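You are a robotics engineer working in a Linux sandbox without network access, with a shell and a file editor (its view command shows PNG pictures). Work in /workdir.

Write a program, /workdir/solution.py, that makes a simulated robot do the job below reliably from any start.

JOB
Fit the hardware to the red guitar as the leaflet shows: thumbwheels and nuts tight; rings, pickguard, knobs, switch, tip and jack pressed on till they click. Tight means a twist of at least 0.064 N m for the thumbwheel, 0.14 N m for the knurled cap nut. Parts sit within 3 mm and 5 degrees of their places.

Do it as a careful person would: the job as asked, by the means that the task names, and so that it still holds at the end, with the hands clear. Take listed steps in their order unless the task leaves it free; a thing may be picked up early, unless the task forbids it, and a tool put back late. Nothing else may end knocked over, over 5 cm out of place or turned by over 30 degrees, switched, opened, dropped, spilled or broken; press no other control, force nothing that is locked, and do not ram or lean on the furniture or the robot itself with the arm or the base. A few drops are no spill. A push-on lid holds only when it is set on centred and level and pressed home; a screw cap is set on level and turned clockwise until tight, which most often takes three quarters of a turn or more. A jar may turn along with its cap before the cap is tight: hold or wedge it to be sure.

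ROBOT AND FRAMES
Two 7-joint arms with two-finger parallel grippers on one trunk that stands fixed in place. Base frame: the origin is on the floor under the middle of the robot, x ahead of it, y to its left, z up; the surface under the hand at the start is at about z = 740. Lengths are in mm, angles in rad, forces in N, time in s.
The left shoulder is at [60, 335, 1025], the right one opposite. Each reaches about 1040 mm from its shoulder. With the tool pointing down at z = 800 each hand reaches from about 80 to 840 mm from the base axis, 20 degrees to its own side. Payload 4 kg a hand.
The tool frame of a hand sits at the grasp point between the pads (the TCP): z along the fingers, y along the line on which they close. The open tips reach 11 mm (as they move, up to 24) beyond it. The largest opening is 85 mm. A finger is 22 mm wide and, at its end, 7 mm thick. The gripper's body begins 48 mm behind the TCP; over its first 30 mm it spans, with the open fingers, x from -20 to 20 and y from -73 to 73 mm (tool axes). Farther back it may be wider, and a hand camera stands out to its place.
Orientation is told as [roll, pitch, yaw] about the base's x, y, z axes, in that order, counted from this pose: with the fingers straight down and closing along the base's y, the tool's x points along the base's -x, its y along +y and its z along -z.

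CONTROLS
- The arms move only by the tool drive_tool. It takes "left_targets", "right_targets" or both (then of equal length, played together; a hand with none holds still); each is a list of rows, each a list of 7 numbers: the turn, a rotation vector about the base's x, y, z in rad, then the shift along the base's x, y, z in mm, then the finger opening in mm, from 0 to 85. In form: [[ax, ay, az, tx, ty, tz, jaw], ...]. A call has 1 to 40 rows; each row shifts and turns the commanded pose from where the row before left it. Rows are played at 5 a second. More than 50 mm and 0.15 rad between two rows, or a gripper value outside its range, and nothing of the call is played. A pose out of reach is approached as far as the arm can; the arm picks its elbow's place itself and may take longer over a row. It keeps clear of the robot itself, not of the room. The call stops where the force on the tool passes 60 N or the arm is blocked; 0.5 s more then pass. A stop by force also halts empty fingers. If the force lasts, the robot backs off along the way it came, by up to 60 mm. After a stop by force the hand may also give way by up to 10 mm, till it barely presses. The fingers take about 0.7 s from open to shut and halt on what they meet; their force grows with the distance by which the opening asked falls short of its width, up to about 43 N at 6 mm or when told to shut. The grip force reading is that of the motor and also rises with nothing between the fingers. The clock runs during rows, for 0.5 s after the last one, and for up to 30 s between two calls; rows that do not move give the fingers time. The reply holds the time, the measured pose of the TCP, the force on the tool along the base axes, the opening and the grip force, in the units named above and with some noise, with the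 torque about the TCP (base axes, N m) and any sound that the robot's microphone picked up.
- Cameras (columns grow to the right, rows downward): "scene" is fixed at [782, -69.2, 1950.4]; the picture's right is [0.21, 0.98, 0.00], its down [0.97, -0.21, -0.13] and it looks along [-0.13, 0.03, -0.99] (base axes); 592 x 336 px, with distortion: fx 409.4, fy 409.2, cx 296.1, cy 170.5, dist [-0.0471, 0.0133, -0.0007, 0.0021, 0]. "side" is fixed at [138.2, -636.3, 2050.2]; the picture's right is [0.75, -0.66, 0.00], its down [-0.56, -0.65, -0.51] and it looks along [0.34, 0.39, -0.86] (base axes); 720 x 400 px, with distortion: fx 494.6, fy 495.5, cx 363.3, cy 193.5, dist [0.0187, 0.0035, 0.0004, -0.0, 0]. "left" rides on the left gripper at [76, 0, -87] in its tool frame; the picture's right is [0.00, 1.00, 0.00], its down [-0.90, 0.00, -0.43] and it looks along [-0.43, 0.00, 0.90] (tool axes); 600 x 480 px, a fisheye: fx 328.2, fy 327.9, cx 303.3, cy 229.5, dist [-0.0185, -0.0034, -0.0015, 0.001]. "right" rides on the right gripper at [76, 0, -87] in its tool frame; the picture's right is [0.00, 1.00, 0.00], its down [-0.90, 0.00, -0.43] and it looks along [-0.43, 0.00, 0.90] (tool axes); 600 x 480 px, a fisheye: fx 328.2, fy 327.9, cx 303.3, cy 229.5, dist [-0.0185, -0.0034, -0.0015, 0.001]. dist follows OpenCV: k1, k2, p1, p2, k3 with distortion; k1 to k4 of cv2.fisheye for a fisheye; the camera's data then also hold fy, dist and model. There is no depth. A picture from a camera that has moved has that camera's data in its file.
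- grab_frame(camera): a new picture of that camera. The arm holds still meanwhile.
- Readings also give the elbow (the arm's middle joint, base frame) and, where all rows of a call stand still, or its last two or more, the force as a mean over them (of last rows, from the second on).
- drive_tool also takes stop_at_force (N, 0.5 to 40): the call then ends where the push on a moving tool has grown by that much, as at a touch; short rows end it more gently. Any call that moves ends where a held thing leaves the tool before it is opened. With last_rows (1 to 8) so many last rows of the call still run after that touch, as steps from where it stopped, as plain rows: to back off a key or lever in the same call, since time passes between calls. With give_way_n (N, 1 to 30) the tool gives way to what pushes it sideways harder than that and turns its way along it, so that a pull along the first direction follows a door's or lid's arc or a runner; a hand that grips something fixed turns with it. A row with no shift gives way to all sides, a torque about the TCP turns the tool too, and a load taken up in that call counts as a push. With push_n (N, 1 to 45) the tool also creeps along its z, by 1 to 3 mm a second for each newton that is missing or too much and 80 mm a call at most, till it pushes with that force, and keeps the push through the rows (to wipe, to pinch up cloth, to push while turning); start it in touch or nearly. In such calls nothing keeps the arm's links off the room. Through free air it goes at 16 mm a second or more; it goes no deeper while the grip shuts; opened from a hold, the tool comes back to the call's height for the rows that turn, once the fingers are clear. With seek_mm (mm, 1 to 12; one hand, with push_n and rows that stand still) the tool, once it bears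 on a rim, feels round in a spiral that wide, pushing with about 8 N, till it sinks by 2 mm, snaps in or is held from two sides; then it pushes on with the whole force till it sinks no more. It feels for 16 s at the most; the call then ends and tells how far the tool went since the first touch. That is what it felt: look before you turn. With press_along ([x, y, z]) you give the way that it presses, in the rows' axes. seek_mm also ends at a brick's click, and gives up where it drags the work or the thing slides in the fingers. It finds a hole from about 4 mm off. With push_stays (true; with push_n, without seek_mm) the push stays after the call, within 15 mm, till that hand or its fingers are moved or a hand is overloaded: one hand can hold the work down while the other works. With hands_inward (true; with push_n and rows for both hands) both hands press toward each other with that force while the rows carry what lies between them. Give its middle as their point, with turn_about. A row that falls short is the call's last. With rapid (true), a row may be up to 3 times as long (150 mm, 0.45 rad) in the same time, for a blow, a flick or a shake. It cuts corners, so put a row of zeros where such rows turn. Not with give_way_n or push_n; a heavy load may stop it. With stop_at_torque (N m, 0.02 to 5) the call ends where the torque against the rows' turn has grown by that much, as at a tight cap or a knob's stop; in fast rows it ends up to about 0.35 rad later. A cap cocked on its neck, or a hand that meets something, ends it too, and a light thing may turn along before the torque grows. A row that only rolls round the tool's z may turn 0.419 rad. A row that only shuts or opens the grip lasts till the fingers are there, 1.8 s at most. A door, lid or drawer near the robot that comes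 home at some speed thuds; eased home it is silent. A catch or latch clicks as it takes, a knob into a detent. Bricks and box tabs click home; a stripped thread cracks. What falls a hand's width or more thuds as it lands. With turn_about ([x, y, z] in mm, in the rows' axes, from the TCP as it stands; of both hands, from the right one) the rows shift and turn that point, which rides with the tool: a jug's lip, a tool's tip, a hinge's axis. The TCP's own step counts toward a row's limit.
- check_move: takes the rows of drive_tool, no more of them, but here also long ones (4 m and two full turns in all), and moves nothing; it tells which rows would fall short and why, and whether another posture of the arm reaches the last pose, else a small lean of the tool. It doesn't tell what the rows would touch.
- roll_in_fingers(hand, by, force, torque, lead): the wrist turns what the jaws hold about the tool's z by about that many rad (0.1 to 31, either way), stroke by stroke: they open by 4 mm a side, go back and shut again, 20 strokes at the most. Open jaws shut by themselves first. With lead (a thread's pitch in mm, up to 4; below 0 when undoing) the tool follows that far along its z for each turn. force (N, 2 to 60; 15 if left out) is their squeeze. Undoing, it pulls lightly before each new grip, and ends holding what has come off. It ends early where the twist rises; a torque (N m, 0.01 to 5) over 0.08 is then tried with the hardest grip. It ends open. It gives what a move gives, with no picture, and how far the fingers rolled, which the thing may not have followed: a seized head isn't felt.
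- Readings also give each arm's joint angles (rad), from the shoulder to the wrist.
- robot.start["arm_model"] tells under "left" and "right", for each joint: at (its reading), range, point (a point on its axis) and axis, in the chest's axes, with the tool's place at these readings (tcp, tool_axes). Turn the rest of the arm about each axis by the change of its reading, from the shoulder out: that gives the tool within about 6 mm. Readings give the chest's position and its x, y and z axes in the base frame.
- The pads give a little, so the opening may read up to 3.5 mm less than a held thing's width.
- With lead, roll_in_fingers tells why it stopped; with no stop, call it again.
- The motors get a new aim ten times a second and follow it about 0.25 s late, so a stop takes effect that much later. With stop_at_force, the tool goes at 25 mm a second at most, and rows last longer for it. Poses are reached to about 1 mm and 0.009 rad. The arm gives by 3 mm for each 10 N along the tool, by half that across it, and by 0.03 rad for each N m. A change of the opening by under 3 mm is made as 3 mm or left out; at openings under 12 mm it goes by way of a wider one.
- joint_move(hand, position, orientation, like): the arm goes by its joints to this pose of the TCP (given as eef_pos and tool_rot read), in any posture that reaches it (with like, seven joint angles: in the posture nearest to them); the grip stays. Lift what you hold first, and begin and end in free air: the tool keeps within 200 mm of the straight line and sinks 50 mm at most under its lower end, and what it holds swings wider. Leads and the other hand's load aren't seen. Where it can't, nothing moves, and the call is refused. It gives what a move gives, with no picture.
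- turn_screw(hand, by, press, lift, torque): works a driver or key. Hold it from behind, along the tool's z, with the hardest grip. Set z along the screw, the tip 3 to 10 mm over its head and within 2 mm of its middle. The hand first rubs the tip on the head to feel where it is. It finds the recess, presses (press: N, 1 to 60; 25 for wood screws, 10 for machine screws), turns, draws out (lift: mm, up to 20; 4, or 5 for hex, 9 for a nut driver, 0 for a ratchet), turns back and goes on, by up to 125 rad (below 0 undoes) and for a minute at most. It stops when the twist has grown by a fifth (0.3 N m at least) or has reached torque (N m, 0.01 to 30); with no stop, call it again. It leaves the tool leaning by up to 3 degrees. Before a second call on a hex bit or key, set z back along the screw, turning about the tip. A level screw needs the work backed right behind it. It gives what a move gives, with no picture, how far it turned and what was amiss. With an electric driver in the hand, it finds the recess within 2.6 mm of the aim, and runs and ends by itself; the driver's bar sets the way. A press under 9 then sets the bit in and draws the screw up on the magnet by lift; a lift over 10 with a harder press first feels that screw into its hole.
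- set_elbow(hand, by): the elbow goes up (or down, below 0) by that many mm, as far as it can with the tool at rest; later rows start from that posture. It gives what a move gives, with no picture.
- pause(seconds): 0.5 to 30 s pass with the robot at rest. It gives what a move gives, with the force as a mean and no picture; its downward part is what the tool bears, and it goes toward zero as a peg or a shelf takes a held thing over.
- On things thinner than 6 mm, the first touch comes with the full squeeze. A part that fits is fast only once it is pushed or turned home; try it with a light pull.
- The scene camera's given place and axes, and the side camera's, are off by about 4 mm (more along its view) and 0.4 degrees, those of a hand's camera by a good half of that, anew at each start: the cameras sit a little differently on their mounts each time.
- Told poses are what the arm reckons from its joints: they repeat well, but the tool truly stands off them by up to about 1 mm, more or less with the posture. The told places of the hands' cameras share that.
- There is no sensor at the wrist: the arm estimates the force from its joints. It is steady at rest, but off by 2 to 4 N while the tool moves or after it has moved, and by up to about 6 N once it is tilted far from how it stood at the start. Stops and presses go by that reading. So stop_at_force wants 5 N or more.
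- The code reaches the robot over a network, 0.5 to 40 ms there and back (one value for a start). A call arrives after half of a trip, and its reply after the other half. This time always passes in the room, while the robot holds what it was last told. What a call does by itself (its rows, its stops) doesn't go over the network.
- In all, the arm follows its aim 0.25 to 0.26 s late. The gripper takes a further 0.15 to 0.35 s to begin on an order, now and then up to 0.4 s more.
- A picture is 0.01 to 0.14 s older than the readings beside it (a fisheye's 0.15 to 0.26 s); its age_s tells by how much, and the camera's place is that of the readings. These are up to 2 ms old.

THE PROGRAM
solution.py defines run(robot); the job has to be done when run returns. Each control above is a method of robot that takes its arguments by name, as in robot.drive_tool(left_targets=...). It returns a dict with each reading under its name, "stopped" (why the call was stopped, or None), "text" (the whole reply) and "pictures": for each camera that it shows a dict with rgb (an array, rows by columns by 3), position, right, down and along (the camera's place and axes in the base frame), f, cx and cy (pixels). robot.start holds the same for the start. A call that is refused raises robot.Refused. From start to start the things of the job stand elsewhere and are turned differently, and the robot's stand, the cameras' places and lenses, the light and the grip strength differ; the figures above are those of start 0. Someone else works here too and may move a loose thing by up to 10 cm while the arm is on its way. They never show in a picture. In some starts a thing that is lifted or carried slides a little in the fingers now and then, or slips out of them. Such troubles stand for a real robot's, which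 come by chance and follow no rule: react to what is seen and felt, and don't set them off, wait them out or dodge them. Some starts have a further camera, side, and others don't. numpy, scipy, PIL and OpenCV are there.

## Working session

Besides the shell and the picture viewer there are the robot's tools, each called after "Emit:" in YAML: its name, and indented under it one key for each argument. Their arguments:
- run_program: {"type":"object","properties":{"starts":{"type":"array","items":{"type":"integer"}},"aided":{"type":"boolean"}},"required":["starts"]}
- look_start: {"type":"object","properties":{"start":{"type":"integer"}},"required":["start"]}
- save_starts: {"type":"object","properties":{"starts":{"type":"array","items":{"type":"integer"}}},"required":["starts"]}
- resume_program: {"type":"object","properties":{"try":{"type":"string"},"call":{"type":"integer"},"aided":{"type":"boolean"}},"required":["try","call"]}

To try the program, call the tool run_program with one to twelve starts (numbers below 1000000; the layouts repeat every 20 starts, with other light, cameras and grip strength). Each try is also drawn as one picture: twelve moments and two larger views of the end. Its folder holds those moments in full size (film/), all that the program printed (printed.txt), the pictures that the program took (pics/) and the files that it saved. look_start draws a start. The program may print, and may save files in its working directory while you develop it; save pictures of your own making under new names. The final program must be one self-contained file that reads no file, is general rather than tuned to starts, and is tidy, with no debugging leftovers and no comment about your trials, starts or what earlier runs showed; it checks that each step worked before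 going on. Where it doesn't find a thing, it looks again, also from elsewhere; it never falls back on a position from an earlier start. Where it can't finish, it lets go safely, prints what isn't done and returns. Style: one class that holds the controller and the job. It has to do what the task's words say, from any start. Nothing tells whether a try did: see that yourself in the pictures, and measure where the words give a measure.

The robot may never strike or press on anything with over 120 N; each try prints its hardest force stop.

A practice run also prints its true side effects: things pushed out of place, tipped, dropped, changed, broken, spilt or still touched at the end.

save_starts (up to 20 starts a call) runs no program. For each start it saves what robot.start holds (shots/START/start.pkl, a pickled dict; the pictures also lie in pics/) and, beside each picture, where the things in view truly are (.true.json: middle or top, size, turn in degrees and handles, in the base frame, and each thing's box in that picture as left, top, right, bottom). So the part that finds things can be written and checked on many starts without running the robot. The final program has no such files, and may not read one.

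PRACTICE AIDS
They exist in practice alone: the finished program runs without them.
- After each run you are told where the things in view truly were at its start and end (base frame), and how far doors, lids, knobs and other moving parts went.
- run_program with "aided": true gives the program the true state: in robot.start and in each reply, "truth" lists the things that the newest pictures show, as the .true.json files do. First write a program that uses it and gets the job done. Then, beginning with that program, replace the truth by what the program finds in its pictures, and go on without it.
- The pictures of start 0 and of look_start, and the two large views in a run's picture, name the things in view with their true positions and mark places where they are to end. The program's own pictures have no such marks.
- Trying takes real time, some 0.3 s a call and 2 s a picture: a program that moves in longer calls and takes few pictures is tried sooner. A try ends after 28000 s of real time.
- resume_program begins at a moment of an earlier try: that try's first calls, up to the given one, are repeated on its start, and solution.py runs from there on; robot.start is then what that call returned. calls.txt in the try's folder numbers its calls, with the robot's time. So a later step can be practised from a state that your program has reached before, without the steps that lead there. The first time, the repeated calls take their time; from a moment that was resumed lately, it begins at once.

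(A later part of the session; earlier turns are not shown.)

```bash
cd /workdir && cat src/e_plan.py src/d_arm.py
```

```text
# Planning. A scene holds cells over the table with the heights of all that stands on them.

def scene_of(cells, heights, near=2, wide=6):
    """A scene with its heights widened by the margins that the fingers and the rest of a hand keep."""
    def widened(by):
        return cv2.dilate(np.maximum(heights, TABLE), round_patch(2 * round(by / cells.step) + 1))
    return SimpleNamespace(cells=cells, heights=heights, near=widened(near), wide=widened(wide))


def cramped(scene):
    return scene_of(scene.cells, scene.heights, 0, 4)


def stamp(heights, cells, solids, pose):
    """Raises the heights to the tops of some solids; one that slopes is taken slice by slice."""
    for solid in solids:
        corners = carry(pose, solid.corners)
        for z in np.unique(np.r_[np.arange(corners[:, 2].min(), corners[:, 2].max(), 3), corners[:, 2].max()]):
            upper = corners[corners[:, 2] > z - 3]
            outline = cv2.convexHull(upper[:, :2].astype(np.float32))[:, 0]
            low = np.maximum((outline.min(0) - cells.low) // cells.step, 0).astype(int)
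            window = heights[low[0]:low[0] + 100, low[1]:low[1] + 100]
            local = SimpleNamespace(low=cells.low + low * cells.step, step=cells.step)
            if window.size:
                np.maximum(window, fill(np.full(window.shape, -np.inf, np.float32), local, outline, z), out=window)


@lru_cache
def hand_points(opening, closed):
    """Points on the pads, all along their way from an opening to a narrower one, and on the rest of the hand."""
    rim = np.array([(x, -z) for side in (1, -1) for x, z in (
        (2 * side, 0), (6 * side, 0), (9.5 * side, 1.5), (11 * side, 5), (11 * side, 12), (11 * side, 22))])
    fingers = [(x, side * y, z + fingertip(max(2 * y - 13, closed)))
               for y in np.linspace(closed / 2 + 1, opening / 2 + 6.5, 4) for side in (1, -1) for x, z in rim]
    fingers += [(x, side * (opening / 2 + out), fingertip(opening) - back)
                for x in (-8, 0, 8) for side in (1, -1) for out, back in ((10, 6), (14, 14), (15, 25))]
    body = linkage(opening)[2:]
    body = [s for s in body if s.high > 8] + [
        prism(oblong(44, 84), -100, -64), prism(circle(90, corners=12), -310, -104),
        prism(oblong(26, 40, -43), -125, -84), prism(oblong(34, 30, 82), -118, -84),
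        prism(oblong(40, 96, 62), -175, -130)]
    return np.array(fingers), np.vstack([np.vstack([s.corners, edge_points(s, 22)[:, :3]]) for s in body])


def placed(poses, points):
    return points @ np.swapaxes(poses[..., :3, :3], -1, -2) + poses[..., None, :3, 3]


def room(scene, poses, points, wide=False):
    """How far points that ride with some poses stay above the scene."""
    points = placed(poses, points)
    return (points[..., 2] - look_up(scene.wide if wide else scene.near, scene.cells, points)).min(-1)


def hand_room(scene, poses, opening, closed, wide=False):
    fingers, body = hand_points(round(opening), round(closed))
    return np.minimum(room(scene, poses, fingers, wide), room(scene, poses, body, True) - 5)


def orientations(yaws, pitches, rolls=(0.0,)):
    return np.array([level(0, 0, 0, yaw) @ frame(axes=turn((roll, 0, 0))) @ tool((0, 0, 0), 0, pitch)
                     for yaw in yaws for pitch in pitches for roll in rolls])


def moved_to(poses, places):
    poses = np.broadcast_to(poses, np.broadcast_shapes(poses.shape, (*places.shape[:-1], 4, 4))).copy()
    poses[..., :3, 3] = places
    return poses


def all_round(count):
    return np.arange(count) * 2 * PI / count


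def squeezed(hold, pose, hand_pose):
    """A part's pose in the tool frame once the pads have turned it to their faces and brought it to the middle."""
    held = inverse(hand_pose) @ pose
    if hold.across is None:
        swing = least_turn(held[:3, 2], unit(held[:3, 2] * (1, 0, 1)))
    else:
        swing = least_turn(held[:3, hold.across], np.array([0, np.sign(held[1, hold.across]), 0]))
    middle = carry(held, hold.middle)
    return frame(middle * (1, 0, 1), turn(swing)) @ frame(-middle) @ held


def closing_yaws(hold, pose):
    """The yaws at which a hand closes squarely on a part."""
    if hold.across is None and tilt_of(pose) % (PI - 0.3) < 0.3:
        return all_round(36)
    line = pose[:3, hold.across] if hold.across is not None else np.cross(UP, pose[:3, 2])
    return np.arctan2(line[1], line[0]) + np.array([PI / 2, -PI / 2])


def seatings(hand, name, held, seat, scene):
    """Hand poses that bring a held part to its seat, and what each costs."""
    repeats, width = KINDS[name].repeats, KINDS[name].grips[0].width
    turns = np.arange(0, 2 * PI - 0.01, repeats or PI / 18)
    poses = np.array([seat @ level(0, 0, 0, yaw) @ inverse(held) for yaw in turns])
    raised = poses + frame((0, 0, 4)) - np.eye(4)
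    blocked = np.where(hand_room(scene, raised, width + 7, width) < 0, np.inf, 0)
    return poses, strain(hand, poses, 50) + blocked + 0.3 * (hand_room(scene, raised, width + 7, width, True) < 0)


def plan_fitting(hand, name, pose, seat, scene):
    """The best grasp with which a hand takes an upright part straight to its seat, or None.

    Without a pose, it only tells whether the hand can reach the seat."""
    hold, plans = KINDS[name].grips[0], []
    for pitch in (0,) if FITS[name].torque else (0, -0.2, 0.2):
        rise = KINDS[name].tips + 6 * abs(np.sin(pitch)) + 5 * (1 - np.cos(pitch))
        lowest = np.r_[hold.middle[:2], rise]
        for yaw in closing_yaws(hold, np.eye(4))[:1 if hold.across is None else 2]:
            inward = tool(lowest, yaw, pitch) @ frame((0, 0, -fingertip(hold.width)))
            cost = seatings(hand, name, inverse(inward), seat, scene)[1].min() + 4 * abs(pitch)
            if pose is None:
                plans.append(SimpleNamespace(cost=cost))
                continue
            turns = all_round(36) if hold.across is None else [0.0]
            poses = np.array([pose @ level(0, 0, 0, by) @ inward for by in turns])
            for spare in (14, 8):
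                opening = min(hold.width + spare, 85)
                costs = cost + strain(hand, poses, 70) + 0.1 * (14 - spare) + tightness(scene, poses, opening, hold.width)
                plans.append(SimpleNamespace(cost=costs.min(), hand=hand, hold=hold, opening=opening, width=hold.width,
                                             grasp=inverse(pose) @ poses[costs.argmin()]))
    return min((plan for plan in plans if np.isfinite(plan.cost)), key=lambda plan: plan.cost, default=None)


def tightness(scene, poses, opening, closed):
    """What it costs that a grasp comes close to other things; infinite if it would touch them."""
    return (np.where(hand_room(scene, poses, opening, closed) < 0.7, np.inf, 0)
            + 0.5 * (hand_room(scene, poses, opening, closed, True) < 0.7))


def grasps(hand, hold, pose, scene, askew):
    """Hand poses that could take a part as it lies, with their openings and costs, the best of each orientation."""
    yaws = closing_yaws(hold, pose)
    if len(yaws) == 2:
        yaws = (yaws[:, None] + ((0, -0.2, 0.2, -0.4, 0.4) if askew else (0,))).ravel()
    else:
        yaws = yaws[::2]
    slope = 0 if hold.across is None else min(abs(np.arcsin(np.clip(pose[2, hold.across], -1, 1))), 0.5)
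    rolls = {0, *((slope, -slope) if slope > 0.05 else ()), *((0.17, -0.17) if askew else ())}
    turned = orientations(yaws, np.radians(np.arange(-60, 51, 7.5)), sorted(rolls))
    line = turned[:, :3, 1] @ pose[:3, 2 if hold.across is None else hold.across]
    off = np.abs(np.arcsin(line)) if hold.across is None else np.arccos(np.minimum(np.abs(line), 1))
    tip, middle = fingertip(hold.width), carry(pose, hold.middle)
    bites = np.array([(x, 0, tip - z) for x in (0, -3, 3, -6, 6, -9, 9) for z in np.arange(-3, 12, 1.5)])
    for axes, skew in zip(turned, off):
        poses = moved_to(axes, middle - bites @ axes[:3, :3].T)
        if skew > 0.5 or np.isinf(strain(hand, poses[5], 70)):
            continue
        x, _, z = np.moveaxis(bites[:, None] + (carry(pose, hold.patch) - middle) @ axes[:3, :3], -1, 0)
        corner = np.stack([np.abs(x) - 6, z - tip + 5])
        depth = 5 - np.linalg.norm(np.maximum(corner, 0), axis=0) - np.minimum(corner.max(0), 0)
        cover = np.clip((depth - 0.5) / 2.5, 0, 1).mean(1)
        clear = placed(inverse(pose) @ poses, hand_points(round(hold.width), round(hold.width))[0])[..., 2].min(1)
        keep = (cover > (0.18 if askew else 0.3)) & (clear > hold.above)
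        if keep.any():
            costs = 2.5 * (1 - cover) + 0.03 * np.abs(bites[:, 0]) + 3 * skew + 0.5 * tilt_of(axes @ frame(
                axes=POINTING_DOWN)) ** 2 + strain(hand, poses[5], 70)
            yield poses[keep], costs[keep], hold.width + 30 * np.tan(skew)


def plan_moves(hand, name, pose, scene, lean, askew):
    """Grasps, the best first, with which a hand can take a part and set it down on a flat top at some tilt."""
    shape, plans = SHAPES[name], []
    for rank, hold in enumerate(KINDS[name].grips):
        for poses, costs, width in grasps(hand, hold, pose, scene, askew):
            held = np.array([squeezed(hold, pose, p) for p in poses[:1]])[0]
            rest = laid_down(name, held, lean)
            if rest is None:
                continue
            helds = moved_to(held, held[:3, 3] - (poses[:, :3, 3] - poses[0, :3, 3]) @ poses[0, :3, :3])
            puts = rest @ np.linalg.inv(helds)
            fingers, body = hand_points(round(hold.width + 8), round(hold.width))
            drops = np.maximum(1.2 - placed(puts, fingers)[..., 2].min(1), 0)
            if placed(puts[0], body)[:, 2].min() < 8:
                continue
            costs = costs + np.where(drops > 4, np.inf, 0.3 * drops) + 0.4 * rank + 0.5 * tilt_of(
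                puts[0] @ frame(axes=POINTING_DOWN)) ** 2
            for spare in (14, 8):
                opening = min(width + spare, 85)
                total = costs + 0.1 * (14 - spare) + tightness(scene, poses, opening, hold.width)
                best = total.argmin()
                if np.isfinite(total[best]):
                    plans.append(SimpleNamespace(
                        cost=total[best], hand=hand, hold=hold, opening=opening, width=width,
                        grasp=inverse(pose) @ poses[best], held=helds[best], rest=shifted(rest, drops[best] * UP)))
    return sorted(plans, key=lambda plan: plan.cost)


def laid_down(name, held, lean):
    """How a held part lies at a tilt on a flat top at the origin with the closing line level, or None."""
    line = held[1, :3]
    if lean and abs(line[2]) > 0.1:
        return None
    choices = [frame(axes=turn(side * lean * line)) for side in (1, -1)]
    rest = min(choices, key=lambda choice: (choice @ inverse(held))[2, 2])
    if KINDS[name].repeats and 0 < lean < PI and abs(line[1]) < 0.9:
        return None
    skin = carry(rest, SHAPES[name].skin)
    return shifted(rest, -np.r_[carry(rest, SHAPES[name].middle)[:2], skin[:, 2].min()])


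def spots(hand, name, hold, held, rest, scene, near, helper):
    """Free, flat places, the best first, where a hand can set a part down within easy reach of a helper hand."""
    cells, width = scene.cells, hold.width
    places = np.dstack([cells.places, scene.heights])[5::10, 5::10].reshape(-1, 3)
    places = places[np.isin(places[:, 2], (TABLE, TABLE + BOARD, TABLE + BODY))]
    away = np.linalg.norm(places[:, :2] - (60, 335 * SIDE[helper]), axis=1)
    places, away = places[(away > 330) & (away < 715)], away[(away > 330) & (away < 715)]
    outline = cv2.convexHull(carry(rest, SHAPES[name].skin)[:, :2].astype(np.float32))[:, 0]
    rim = along_outline(outline, 5)[0]
    turns = np.array([level(0, 0, 0, yaw) for yaw in all_round(24)])
    frames = moved_to(turns, places[:, None]).reshape(-1, 4, 4)
    costs = np.repeat(0.002 * np.linalg.norm(places - near, axis=1) + 0.5 * ((away - 520) / 190) ** 4
                      + 0.5 * (places[:, 2] == TABLE + BODY), len(turns))
    costs += strain(hand, frames @ rest @ inverse(held), 70)
    for margin, cost in ((-6, np.inf), (0, np.inf), (6, np.inf), (12, np.inf), (20, 0.3), (28, 0.2), (38, 0.1)):
        frames, costs = frames[np.isfinite(costs)], costs[np.isfinite(costs)]
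        points = placed(frames, np.pad(rim + margin * unit(rim), ((0, 0), (0, 1))))
        costs += np.where((look_up(scene.heights, cells, points) != points[..., 2]).any(1), cost, 0)
    order = np.argsort(costs)[:1500]
    poses, costs = frames[order] @ rest, costs[order]
    costs += tightness(scene, poses @ inverse(held), width + 10, width)
    return [poses[i] for i in np.argsort(costs) if np.isfinite(costs[i])]


def best_fitting(name, pose, seat, scene):
    """The best plan of either hand to fit a part as it lies, or None."""
    if tilt_of(pose) > 0.01:
        return None
    plans = [plan_fitting(hand, name, pose, seat, scene) for hand in SIDE]
    return min(filter(None, plans), key=lambda plan: plan.cost - 0.001 * SIDE[plan.hand] * pose[1, 3], default=None)


def plan_staging(name, pose, seat, scene, skip):
    """A grasp and a place that bring a part closer to being fitted: upright if may be, else less overturned."""
    fitters = [(plan.cost, hand) for hand in SIDE if (plan := plan_fitting(hand, name, None, seat, scene))]
    hands = sorted(SIDE, key=lambda hand: -SIDE[hand] * pose[1, 3])
    leans = [lean for lean in KINDS[name].lies if lean < tilt_of(pose) + 0.45]
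    for lean in leans:
        for askew, around in ((False, scene), (True, scene), (True, cramped(scene))):
            for hand in hands:
                helpers = [hand] if lean else [h for cost, h in sorted((c + 1.5 * (h != hand), h) for c, h in fitters)]
                plans = plan_moves(hand, name, pose, around, lean, askew)
                for plan in (plans[skip % len(plans):] + plans)[:min(len(plans), 4)] if plans else ():
                    for helper in helpers + [hand] * (hand not in helpers):
                        for plan.spot in spots(hand, name, plan.hold, plan.held, plan.rest, scene, pose[:3, 3], helper)[:60:6]:
                            if helper not in helpers or leads_on(helper, name, plan.spot, seat, scene):
                                return plan
    return None


def leads_on(hand, name, pose, seat, scene):
    """Whether a hand could go on with a part that lies so."""
    tilt = tilt_of(pose)
    if tilt < 0.01:
        return bool(plan_fitting(hand, name, pose, seat, scene))
    return any(plan_moves(hand, name, pose, scene, lean, False) for lean in KINDS[name].lies if lean < tilt - 0.45)


def drag_shifts(name, pose, scene):
    """Shifts along which nothing stands in a part's way and it can't fall far, the roomiest at the end first."""
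    skin, middle = carry(pose, SHAPES[name].skin), carry(pose, SHAPES[name].middle)
    shifts = np.array([turn(angle * UP)[0] * far for far in (12, 25, 45, 70, 100) for angle in all_round(24)])
    ways, low = shifts[:, None] * np.linspace(0, 1, 21)[:, None], skin[:, 2].min()
    firm = cv2.erode(np.maximum(scene.heights, TABLE), round_patch(3))
    buried = look_up(firm, scene.cells, skin + ways[:, :, None]) > skin[:, 2] + 2
    free = ~(buried & ~buried[:, :1]).any((1, 2)) & (look_up(scene.heights, scene.cells, middle + ways).min(1) > low - 14)
    rim = along_outline(cv2.convexHull(skin[:, :2].astype(np.float32))[:, 0], 4)[0] - middle[:2]
    around = middle + np.pad(np.vstack([rim + margin * unit(rim) for margin in (0, 5, 10, 16)]), ((0, 0), (0, 1)))
    crowding = np.clip(look_up(scene.heights, scene.cells, around + shifts[:, None]) - low - 2, 0, 12).mean(1)
    return shifts[free][np.argsort((crowding + 0.004 * np.linalg.norm(shifts, axis=1))[free])]


def plan_drag(name, pose, scene):
    """A hand, its pose with the shut fingertips on a part's top, and a shift that drags the part into the open."""
    tops, middle = from_above(SHAPES[name], pose, 1.5)[0], carry(pose, SHAPES[name].middle)
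    top = tops[np.argmax(tops[:, 2] - 0.1 * np.linalg.norm(tops - middle, axis=1))]
    tops = tops[(np.linalg.norm(tops - top, axis=1) < 6) & (tops[:, 2] > top[2] - 1)]
    tops = np.vstack([top, tops[::len(tops) // 6 + 1]])
    turned = orientations(all_round(24), (0, -0.25, 0.25, -0.5, 0.5))
    lowest = fingertip(0) * turned[:, :3, 2] - 6 * np.sign(turned[:, 2:3, 0].round(2)) * turned[:, :3, 0]
    poses = moved_to(turned, tops[:, None] - lowest).reshape(-1, 4, 4)
    awkward = poses[:, 2, 2] + np.repeat(0.1 * np.linalg.norm(tops - top, axis=1), len(turned))
    around = cramped(scene)
    for shift in drag_shifts(name, pose, scene)[:24]:
        way = moved_to(poses, poses[:, :3, 3] + shift * np.linspace(0, 1, 6)[:, None, None])
        cost = awkward + tightness(around, way, 0, 0).max(0)
        costs = {hand: cost + strain(hand, way, 70).max(0) for hand in SIDE}
        hand = min(costs, key=lambda hand: costs[hand].min())
        if np.isfinite(costs[hand].min()):
            return hand, poses[costs[hand].argmin()], shift
    return None


def within_reach(hand, poses):
    far, bend, _ = posture(hand, poses)
    return bool(np.all((far > 280) & (far < 728) & (bend < 2.0)))


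def plan_route(hand, start, goal, twist, scene, points):
    """The corners of a low way between two poses on which some points that ride with the hand pass over all things."""
    routes = []
    for limit in (np.inf, 700, 620, 540, 460, 380):
        first, second = (shifted(pose, (min(limit - pose[0, 3], 0), 0, 0)) for pose in (start, goal))
        poses = np.vstack([way_between(hand, a, b, twist, 20) for a, b in ((start, first), (first, second), (second, goal))])
        lowest = placed(poses, points)[..., 2].min(1)
        height = (poses[:, 2, 3] + np.maximum(15 - room(scene, poses, points, True), TABLE + BODY + 12 - lowest)).max()
        poses[:, 2, 3] = np.maximum(poses[:, 2, 3], height)
        detour = length(first - start) + length(second - goal)
        corners = [shifted(pose, max(height - pose[2, 3], 0) * UP) for pose in (start, first, second, goal)]
        routes.append((height + 0.2 * detour + 300 * (not within_reach(hand, poses)), corners))
        if routes[-1][0] < TABLE + 130:
            break
    return min(routes, key=lambda route: route[0])[1]


def plan_view(hand, point, heading, distance, mount, scene):
    """What it costs a hand's camera to see a point from about a heading and a distance, and the pose for that."""
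    wanted = np.array([0.55 * np.cos(heading), 0.55 * np.sin(heading), 0.835])
    turned = orientations(all_round(24), (-0.5, -0.25, 0, 0.25, 0.5))
    poses, costs = [], []
    for angle in (0.0, 0.22, 0.45):
        back = turned[:, :3, :3] @ (np.sin(angle), 0, -np.cos(angle))
        line = point + back[:, None] * np.arange(20, 121, 20)[:, None]
        hidden = (line[..., 2] < look_up(scene.wide, scene.cells, line)).any(1)
        for further in (0, 25, 60, 110):
            poses.append(moved_to(turned, point + (distance + further) * back - turned[:, :3, :3] @ mount[:3, 3]))
            costs.append(3 * np.linalg.norm(back - wanted, axis=1) + 0.015 * further + 2 * hidden + 0.6 * abs(angle - 0.3)
                         + turned[:, 2, 2] + strain(hand, poses[-1], 30))
    poses, costs = np.vstack(poses), np.concatenate(costs)
    for batch in np.array_split(np.argsort(costs), 24):
        free = np.isfinite(costs[batch]) & (hand_room(scene, poses[batch], 85, 85, True) > 14)
        if free.any():
            return costs[batch[free.argmax()]], poses[batch[free.argmax()]]
    return np.inf, None


# The arms

GIVE = 0.3  # mm for each newton of push
SWIVEL = 0.72  # how far the upper arm is turned to hold the elbow outward
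PARKED = [-1.3, 0.23, -SWIVEL, 1.82, 0.16, 1.16, 2.17]


def lean_and_spin(pose):
    """A tool's orientation as a lean from pointing down and a spin about its own axis."""
    lean = least_turn(-UP, pose[:3, 2])
    return lean, yaw_of(turn(-lean) @ pose[:3, :3] @ POINTING_DOWN)


def posture(hand, poses):
    """The shoulder's distance from the wrist, the wrist's bend and its twist that tool poses call for."""
    side, upper, fore = SIDE[hand], 421.0, 314.0
    wrist = poses[..., :3, 3] - 309.5 * poses[..., :3, 2] - (60, 335 * side, 1025)
    x, y, z = np.moveaxis(wrist, -1, 0)
    far = np.linalg.norm(wrist, axis=-1)
    bend = np.arccos(np.clip((far ** 2 - upper ** 2 - fore ** 2) / (2 * upper * fore), -1, 1))
    aside = fore * np.sin(bend) * np.sin(SWIVEL)
    out = np.sqrt(np.maximum(x * x + y * y - aside ** 2, 1))
    polar = np.arctan2(out, z) - np.arctan2(fore * np.sin(bend) * np.cos(SWIVEL), upper + fore * np.cos(bend))
    heading = np.arctan2(y, x) + side * np.arctan2(aside, out)
    elbow = upper * np.stack([np.sin(polar) * np.cos(heading), np.sin(polar) * np.sin(heading), np.cos(polar)], -1)
    x, y, z = np.moveaxis(np.einsum("...i,...ij->...j", unit(wrist - elbow), poses[..., :3, :3]), -1, 0)
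    return far, np.arccos(z), (-side * np.arctan2(y, -x)) % (2 * PI)


def strain(hand, poses, rise=0.0):
    """How awkward tool poses are for an arm, also when they are raised by rise; infinite where it can't take them."""
    worst = 0.0
    for z in {0.0, rise}:
        far, bend, twist = posture(hand, poses + frame((0, 0, z)) - np.eye(4))
        loads = np.abs([(far - 510) / (212 if z else 208), (bend - 1.12) / 0.8, (twist - PI) / (PI - 0.35)])
        worst = np.maximum(worst, np.where(loads.max(0) < 1, 0.4 * np.sum(loads ** 6, 0), np.inf))
    return worst


def way_between(hand, start, end, twist, step):
    """Poses from start to end that spin the tool whichever way its wrist, now at twist, allows."""
    (lean, spin), (last_lean, last_spin) = lean_and_spin(start), lean_and_spin(end)

    def poses(count, by):
        return np.array([frame(start[:3, 3] + t * (end[:3, 3] - start[:3, 3]),
                               turn(lean + t * (last_lean - lean)) @ turn((0, 0, spin + t * by)) @ POINTING_DOWN)
                         for t in np.linspace(0, 1, count + 1)])

    by, far = wrap(last_spin - spin), length(end[:3, 3] - start[:3, 3])
    twists = np.unwrap(posture(hand, poses(8, by))[2])
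    reached = twist + twists[-1] - twists[0]
    if abs(reached - PI) > PI + 0.1 and np.hypot(*(end - start)[:2, 3]) + 200 * abs(by) > 25:
        by += np.sign(PI - reached) * 2 * PI * SIDE[hand]
    way = poses(16, by)
    turned = 16 * max(length(turn_of(b @ inverse(a))) for a, b in zip(way, way[1:]))
    return poses(int(np.ceil(max(far / step, turned / 0.14, 1))), by)
```

```bash
cd /workdir && cat src/c_parts.py
```

```text
# The things of the job. A part's frame stands in the middle of its underside. The guitar's lies on its top,
# with x toward the tail and y toward the long horn.

TABLE = 740.0
BOARD = 8.0
BODY = 44.0
HOLLOW = 18.0


def disc(diameter, low, high, paint, bevel=(0, 0), x=0.0, y=0.0):
    return prism(circle(diameter, x, y, 24 if diameter > 8 else 12), low, high, paint, bevel)


def dot(diameter, z, paint, x=0.0, y=0.0, facing=1):
    return circle(diameter, x, y, 12), z, facing, paint


def pickup_model(wide, paint, rows):
    return model([prism(oblong(wide - 0.4, 69.5, radii=1.5), 0, 30, paint, (1.2, 1.2))],
                 [dot(4.8, 30.2, "steel", x, 10.2 * (i - 2.5)) for x in rows for i in range(6)], 2.5)


def bores(diameter, top, places):
    return [dot(diameter, z, "bore", 0, y, facing) for y in places for z, facing in ((top, 1), (0, -1))]


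SHAPES = {
    "thumbwheel": model([disc(17.8, 0, 8, "steel", (0.8, 0.8))], bores(5.4, 8, [0]), 1.5),
    "saddle bridge": model(
        [prism(oblong(13.6, 89.6), 0, 10.4, "gold")]
        + [prism(oblong(6, 8, 0, 10 * (i - 2.5)), 10.4, 13.6, "steel", (0, 0.7)) for i in range(6)],
        bores(5.9, 10.4, (-37, 37))),
    "tailpiece bar": model(
        [prism(oblong(18.8, 105.6), 0, 12, "gold"), prism(oblong(17, 57, radii=1.5), 12, 16.5, "gold", (0, 1.5))],
        bores(7.1, 12, (-41, 41))),
    "cap nut": model([disc(20.8, 0, 14, "gold", (0.5, 1.2))], [dot(6.5, 0, "bore", facing=-1)], 1.5),
    "twin-coil pickup": pickup_model(38, "black", (-9, 9)),
    "slim pickup": pickup_model(18, "cream", (0,)),
    "covered pickup": pickup_model(38, "gold", (-9, 9)),
    "pickup ring": model(
        [prism(oblong(47, 90, radii=1), 0, 7.5, "cream", hole=oblong(39.4, 71.5))],
        [dot(3.9, 7.5, "gold", x, y) for x in (-18.2, 18.2) for y in (-40.7, 40.7)], 2.5),
    "pickguard": model(
        [prism(rounded([(-51.2, 17), (-59.2, -11.8), (-41.2, -32.6), (30, -32.6), (56.1, -6), (56.2, 17)],
                       (2, 5, 12, 15, 5, 2)), 9, 11.5, "cream")] + [disc(14, 0, 9, "cream", x=x) for x in (-36.5, 36.5)],
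        [dot(6, 11.5, "gold", x) for x in (-36.5, 36.5)], 2.5),
    "control plate": model(
        [prism(oblong(149.4, 31.6, radii=(15.7, 15.7, 7.4, 7.4)), 14, 17, "gold")]
        + [disc(d, low, high, paint, x=x) for x in (-50, 0, 50)
           for d, low, high, paint in ((23, 0, 14, "mirror"), (12.3, 17, 20, "steel"), (6, 20, 32.5, "steel"))],
        spacing=2.5),
    "control knob": model([disc(21.6, 0, 17, "black", (0.5, 1.5))],
                          [dot(14, 17.3, "gold"), dot(6.5, 0, "bore", facing=-1)], 1.5),
    "jack": model([disc(18.4, 0, 16, "mirror"), disc(29.8, 16, 18.3, "gold"), disc(16.8, 18.3, 27.4, "gold")],
                  [dot(5.8, 27.4, "bore")], 1.5),
    "switch": model([disc(20.4, 0, 16, "mirror"), disc(33.9, 16, 19, "cream"), disc(15.6, 19, 28, "gold"),
                     disc(4, 28, 39, "steel", (0, 0.7))], spacing=1.5),
    "switch tip": model([disc(12.6, 0, 20, "orange", (0.3, 3.5))], [dot(4.6, 0, "bore", facing=-1)], 1.2),
}


def grip(width, across, low, high, x=0.0, y=0.0, above=-np.inf):
    """Faces to hold a part by: across its x (0) or y (1) or round (None), with the pads no lower than above."""
    patch = np.array([(x, y, z) for z in np.linspace(low, high, 9)])
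    if across is not None:
        patch = np.vstack([patch + along * np.eye(3)[1 - across] for along in (-7, 0, 7)])
    return SimpleNamespace(width=width, across=across, patch=patch, middle=patch.mean(0), above=above)


def kind(repeats, lies, tips, *grips):
    """repeats is the turn after which a part looks the same, lies the tilts at which it may have fallen over.

    It is fitted with the first of its grips, the fingertips as high above its underside as tips says."""
    return SimpleNamespace(repeats=repeats, lies=(0,) + lies, tips=tips, grips=grips)


ANY_WAY = (PI / 2, PI)
BY_ENDS = grip(69.5, 1, 2, 28)
TWO_FACED = "thumbwheel"  # looks the same upside down, but then slides past the thread of its post
KINDS = {
    "thumbwheel": kind(0, ANY_WAY, 1.7, grip(17.8, None, 0.5, 7.5)),
    "saddle bridge": kind(PI, ANY_WAY, 2.5, *(grip(13.6, 0, 0, 10.4, y=y) for y in (0, -27, 27))),
    "tailpiece bar": kind(PI, ANY_WAY, 2.5, *(grip(18.8, 0, 0, 12, y=y) for y in (0, -30, 30))),
    "cap nut": kind(0, ANY_WAY, 6.5, grip(20.8, None, 0.5, 13)),
    "twin-coil pickup": kind(PI, ANY_WAY, 20.5, grip(37.6, 0, 10, 29), BY_ENDS),
    "slim pickup": kind(PI, ANY_WAY, 20.5, grip(17.6, 0, 10, 29), BY_ENDS),
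    "covered pickup": kind(PI, ANY_WAY, 20.5, grip(37.6, 0, 10, 29), BY_ENDS),
    "pickup ring": kind(PI, (PI,), 1.7, grip(47, 0, 0, 7.5), *(grip(3.8, 0, 0, 7.5, x=x) for x in (-21.6, 21.6))),
    "pickguard": kind(2 * PI, (PI,), 5, grip(49.6, 1, 9, 11.5, y=-7.8)),
    "control plate": kind(2 * PI, (), 12, grip(31.6, 1, 14, 17), grip(6, None, 21, 32, above=21)),
    "control knob": kind(0, ANY_WAY, 5, grip(21.6, None, 0.5, 15.5)),
    "jack": kind(0, (1.23, 2.19, PI), 19.7, grip(16.8, None, 19, 27.4, above=19.3), grip(29.8, None, 16, 18.3)),
    "switch": kind(0, (1.17, 2.21), 20.4, grip(15.6, None, 20, 28, above=20), grip(33.9, None, 16, 19)),
    "switch tip": kind(0, ANY_WAY, 6, grip(12.6, None, 3, 17)),
}


def fitting(entry, rest, torque=0.0, click=None):
    """How a part goes on: it engages at entry and comes to rest at rest, both above its seat.

    Then it is screwed down to a torque, or pressed till it clicks; click is the opening at which the
    fingertips can press on it from above."""
    return SimpleNamespace(entry=entry, rest=rest, torque=torque, click=click)


FITS = {
    "thumbwheel": fitting(22.8, 2.8, torque=0.14),
    "saddle bridge": fitting(14.8, 0),
    "tailpiece bar": fitting(20, 0),
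    "cap nut": fitting(8, 6.2, torque=0.22),
    "twin-coil pickup": fitting(18, 0),
    "slim pickup": fitting(18, 0),
    "covered pickup": fitting(18, 0),
    "pickup ring": fitting(12, 0.3, click=41),
    "pickguard": fitting(6, 1.3, click=0),
    "control plate": fitting(14, 2),
    "control knob": fitting(10.5, 1, click=0),
    "jack": fitting(16, 1.2, click=0),
    "switch": fitting(16, 1.2, click=17),
    "switch tip": fitting(11, 1, click=0),
}
PITCH = 1.0


def step(name, x, y, z, on=None):
    """A part's seat on the guitar, or on a part that was fitted before it."""
    return SimpleNamespace(name=name, seat=level(x, y, z), on=on)


STEPS = [
    step("thumbwheel", 70, 37, 0), step("thumbwheel", 70, -37, 0),
    step("saddle bridge", 70, 0, 8),
    step("tailpiece bar", 116, 0, 0),
    step("cap nut", 116, 41, 12), step("cap nut", 116, -41, 12),
    step("covered pickup", -90, 0, -18), step("slim pickup", -35, 0, -18), step("twin-coil pickup", 20, 0, -18),
    step("pickup ring", -90, 0, 0), step("pickup ring", 20, 0, 0),
    step("pickguard", -72.5, -77, 0),
    step("control plate", 88, -111, -14),
    *(step("control knob", x, 0, 22, "control plate") for x in (-50, 0, 50)),
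    step("jack", 170, -40, -16), step("switch", -130, 92, -16),
    step("switch tip", 0, 0, 28, "switch"),
]

CAVITIES = {
    "covered pickup": oblong(39.2, 71.2, -90, 0, 1.9),
    "slim pickup": oblong(19.2, 71.2, -35, 0, 1.9),
    "twin-coil pickup": oblong(39.2, 71.2, 20, 0, 1.9),
    "control plate": oblong(125.1, 25.2, 88, -111, (12.5, 12.5, 6.2, 6.2)),
    "switch": oblong(21.6, 21.6, -130, 92, (10.7, 10.7, 5.2, 5.2)),
    "jack": oblong(19.6, 19.6, 170, -40, (9.7, 9.7, 5.2, 5.2)),
}
NECK_POCKET = oblong(58, 62, -144, 0)
POSTS = [disc(d, 0, high, "gold", (0, 1), x, side * y)
         for d, high, x, y in ((5.1, 22.8, 70, 37), (5.9, 20, 116, 41)) for side in (1, -1)]
PEGS = [disc(4.8, 0, 6, "gold", (0, 0.7), x, -77) for x in (-109, -36)]
GUITAR_OUTLINE = np.array([
    (-172, -28), (-164, -45), (-161, -56), (-164, -67), (-176, -90), (-171, -108), (-157, -120), (-140, -125),
    (-120, -128), (-51, -121), (-27, -122), (-5, -129), (59, -154), (85, -160), (110, -160), (139, -154), (166, -138),
    (183, -118), (196, -93), (202, -69), (205, -32), (205, 5), (201, 52), (188, 94), (175, 118), (158, 138),
    (135, 152), (105, 160), (72, 158), (53, 151), (0, 123), (-29, 117), (-60, 119), (-119, 134), (-145, 134),
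    (-180, 124), (-200, 113), (-209, 103), (-210, 89), (-207, 78), (-200, 69), (-182, 59), (-174, 49)], float)
INSET = GUITAR_OUTLINE - 8 * unit(GUITAR_OUTLINE)
WALLS = [model([prism(np.array([GUITAR_OUTLINE[i - 1], GUITAR_OUTLINE[i], INSET[i], INSET[i - 1]]), -BODY, -2)], spacing=20)
         for i in range(len(GUITAR_OUTLINE))]
FIXTURES = [model([solid]) for solid in POSTS + PEGS + [prism(hole, -0.5, 0, "black") for hole in CAVITIES.values()]]


def guitar_model(covered=()):
    """The edges of the bare body that stay in sight while the named parts cover their cavities."""
    return model(POSTS + PEGS, [(outline, 0, 1, None) for name, outline in CAVITIES.items() if name not in covered], 2.5)


# The gripper, in the tool frame

SIDEWAYS = frame(axes=[[1, 0, 0], [0, 0, -1], [0, 1, 0]])
EDGEWAYS = frame(axes=[[0, 0, 1], [1, 0, 0], [0, 1, 0]])


def fingertip(opening):
    """How far the fingers reach beyond the tool's centre point at an opening."""
    return np.sqrt(56.8 ** 2 - (opening / 2 - 5.5) ** 2) - 32


def pads(opening):
    outline = oblong(22, 37.5, 0, fingertip(opening) - 18.75, (0, 5, 5, 0))
    return [prism(outline, y, y + 6.55, "black", at=SIDEWAYS) for y in (opening / 2, -opening / 2 - 6.55)]


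def linkage(opening):
    """Solids that enclose the gripper behind its pads."""
    y, z = opening / 2, fingertip(opening)
    profiles = [
        (8, [(y + 6, z - 5), (y + 10, z - 6), (y + 14, z - 14), (y + 15, z - 40), (y + 6, z - 40)]),
        (14, [(y + 1, z - 38), (y + 9, z - 37), (y + 30, z - 43), (y + 34, z - 52), (y + 1, z - 52)]),
        (20, [(y + 3, z - 53), (y + 15, z - 53), (22, -77), (6, -77)]),
        (14, [(y + 20, z - 45), (y + 33, z - 46), (74, z - 72), (72, -95), (20, -95)]),
    ]
    solids = [prism(oblong(62, 84), -80, -64), prism(circle(90, corners=12), -150, -80)]
    for half, profile in profiles:
        for side in (1, -1):
            outline = cv2.convexHull((np.array(profile) * (side, 1)).astype(np.float32))[:, 0].astype(float)
            solids.append(prism(outline, -half, half, at=EDGEWAYS))
    return solids


def gripper_shade(view, hand_pose, opening):
    """Marks the pixels of a hand camera's view that neither the gripper nor the picture's rim spoils."""
    rows, columns = view.clear.shape
    clear = np.zeros((rows, columns), np.uint8)
    cv2.circle(clear, tuple(int(c) for c in view.centre), int(view.focal[0] * 0.99), 1, -1)
    cv2.rectangle(clear, (0, 0), (columns - 1, rows - 1), 0, 3)
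    for solid in pads(opening) + linkage(opening):
        rim = along_outline(solid.outline, 3)[0]
        points = np.vstack([carry(solid.at, np.c_[rim, np.full(len(rim), z)])
                            for z in np.linspace(solid.low, solid.high, 5)] + [solid.corners])
        points = carry(hand_pose, points)
        points = points[carry(view.into, points)[:, 2] > 3]
        if len(points):
            cv2.fillConvexPoly(clear, cv2.convexHull(np.round(project(view, points)).astype(np.int32)), 0)
    view.clear = cv2.erode(clear, np.ones((5, 5), np.uint8))


def camera_mount(views, told, opening):
    """Where a hand's camera truly sits, from the finger pads in several of its pictures."""
    view = SimpleNamespace(**vars(views[0]))
    view.image = np.median([v.image for v in views], 0).astype(np.float32)
    view.clear = np.ones_like(view.clear)
    place_view(view, told)
    shape = model(pads(opening), spacing=1.5)
    shape.edges[:, 12] = 0
    shape.edges = shape.edges[shape.edges[:, 2] > fingertip(opening) - 34]
    lever = np.eye(6)
    lever[3:, :3] = np.cross(told[:3, 3] - shape.middle, np.eye(3)).T
    spread = lever @ np.diag(np.repeat([0.004, 3.0], 3) ** 2) @ lever.T
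    error, share = max((fit(shape, frame((x, y, 0)), [view, view], spread, (8, 5, 3, 2, 2), expected=np.eye(4))
                        for x in (-4, 0, 4) for y in (-3, 0, 3)), key=lambda result: result[1])
    return inverse(error) @ told, share
```

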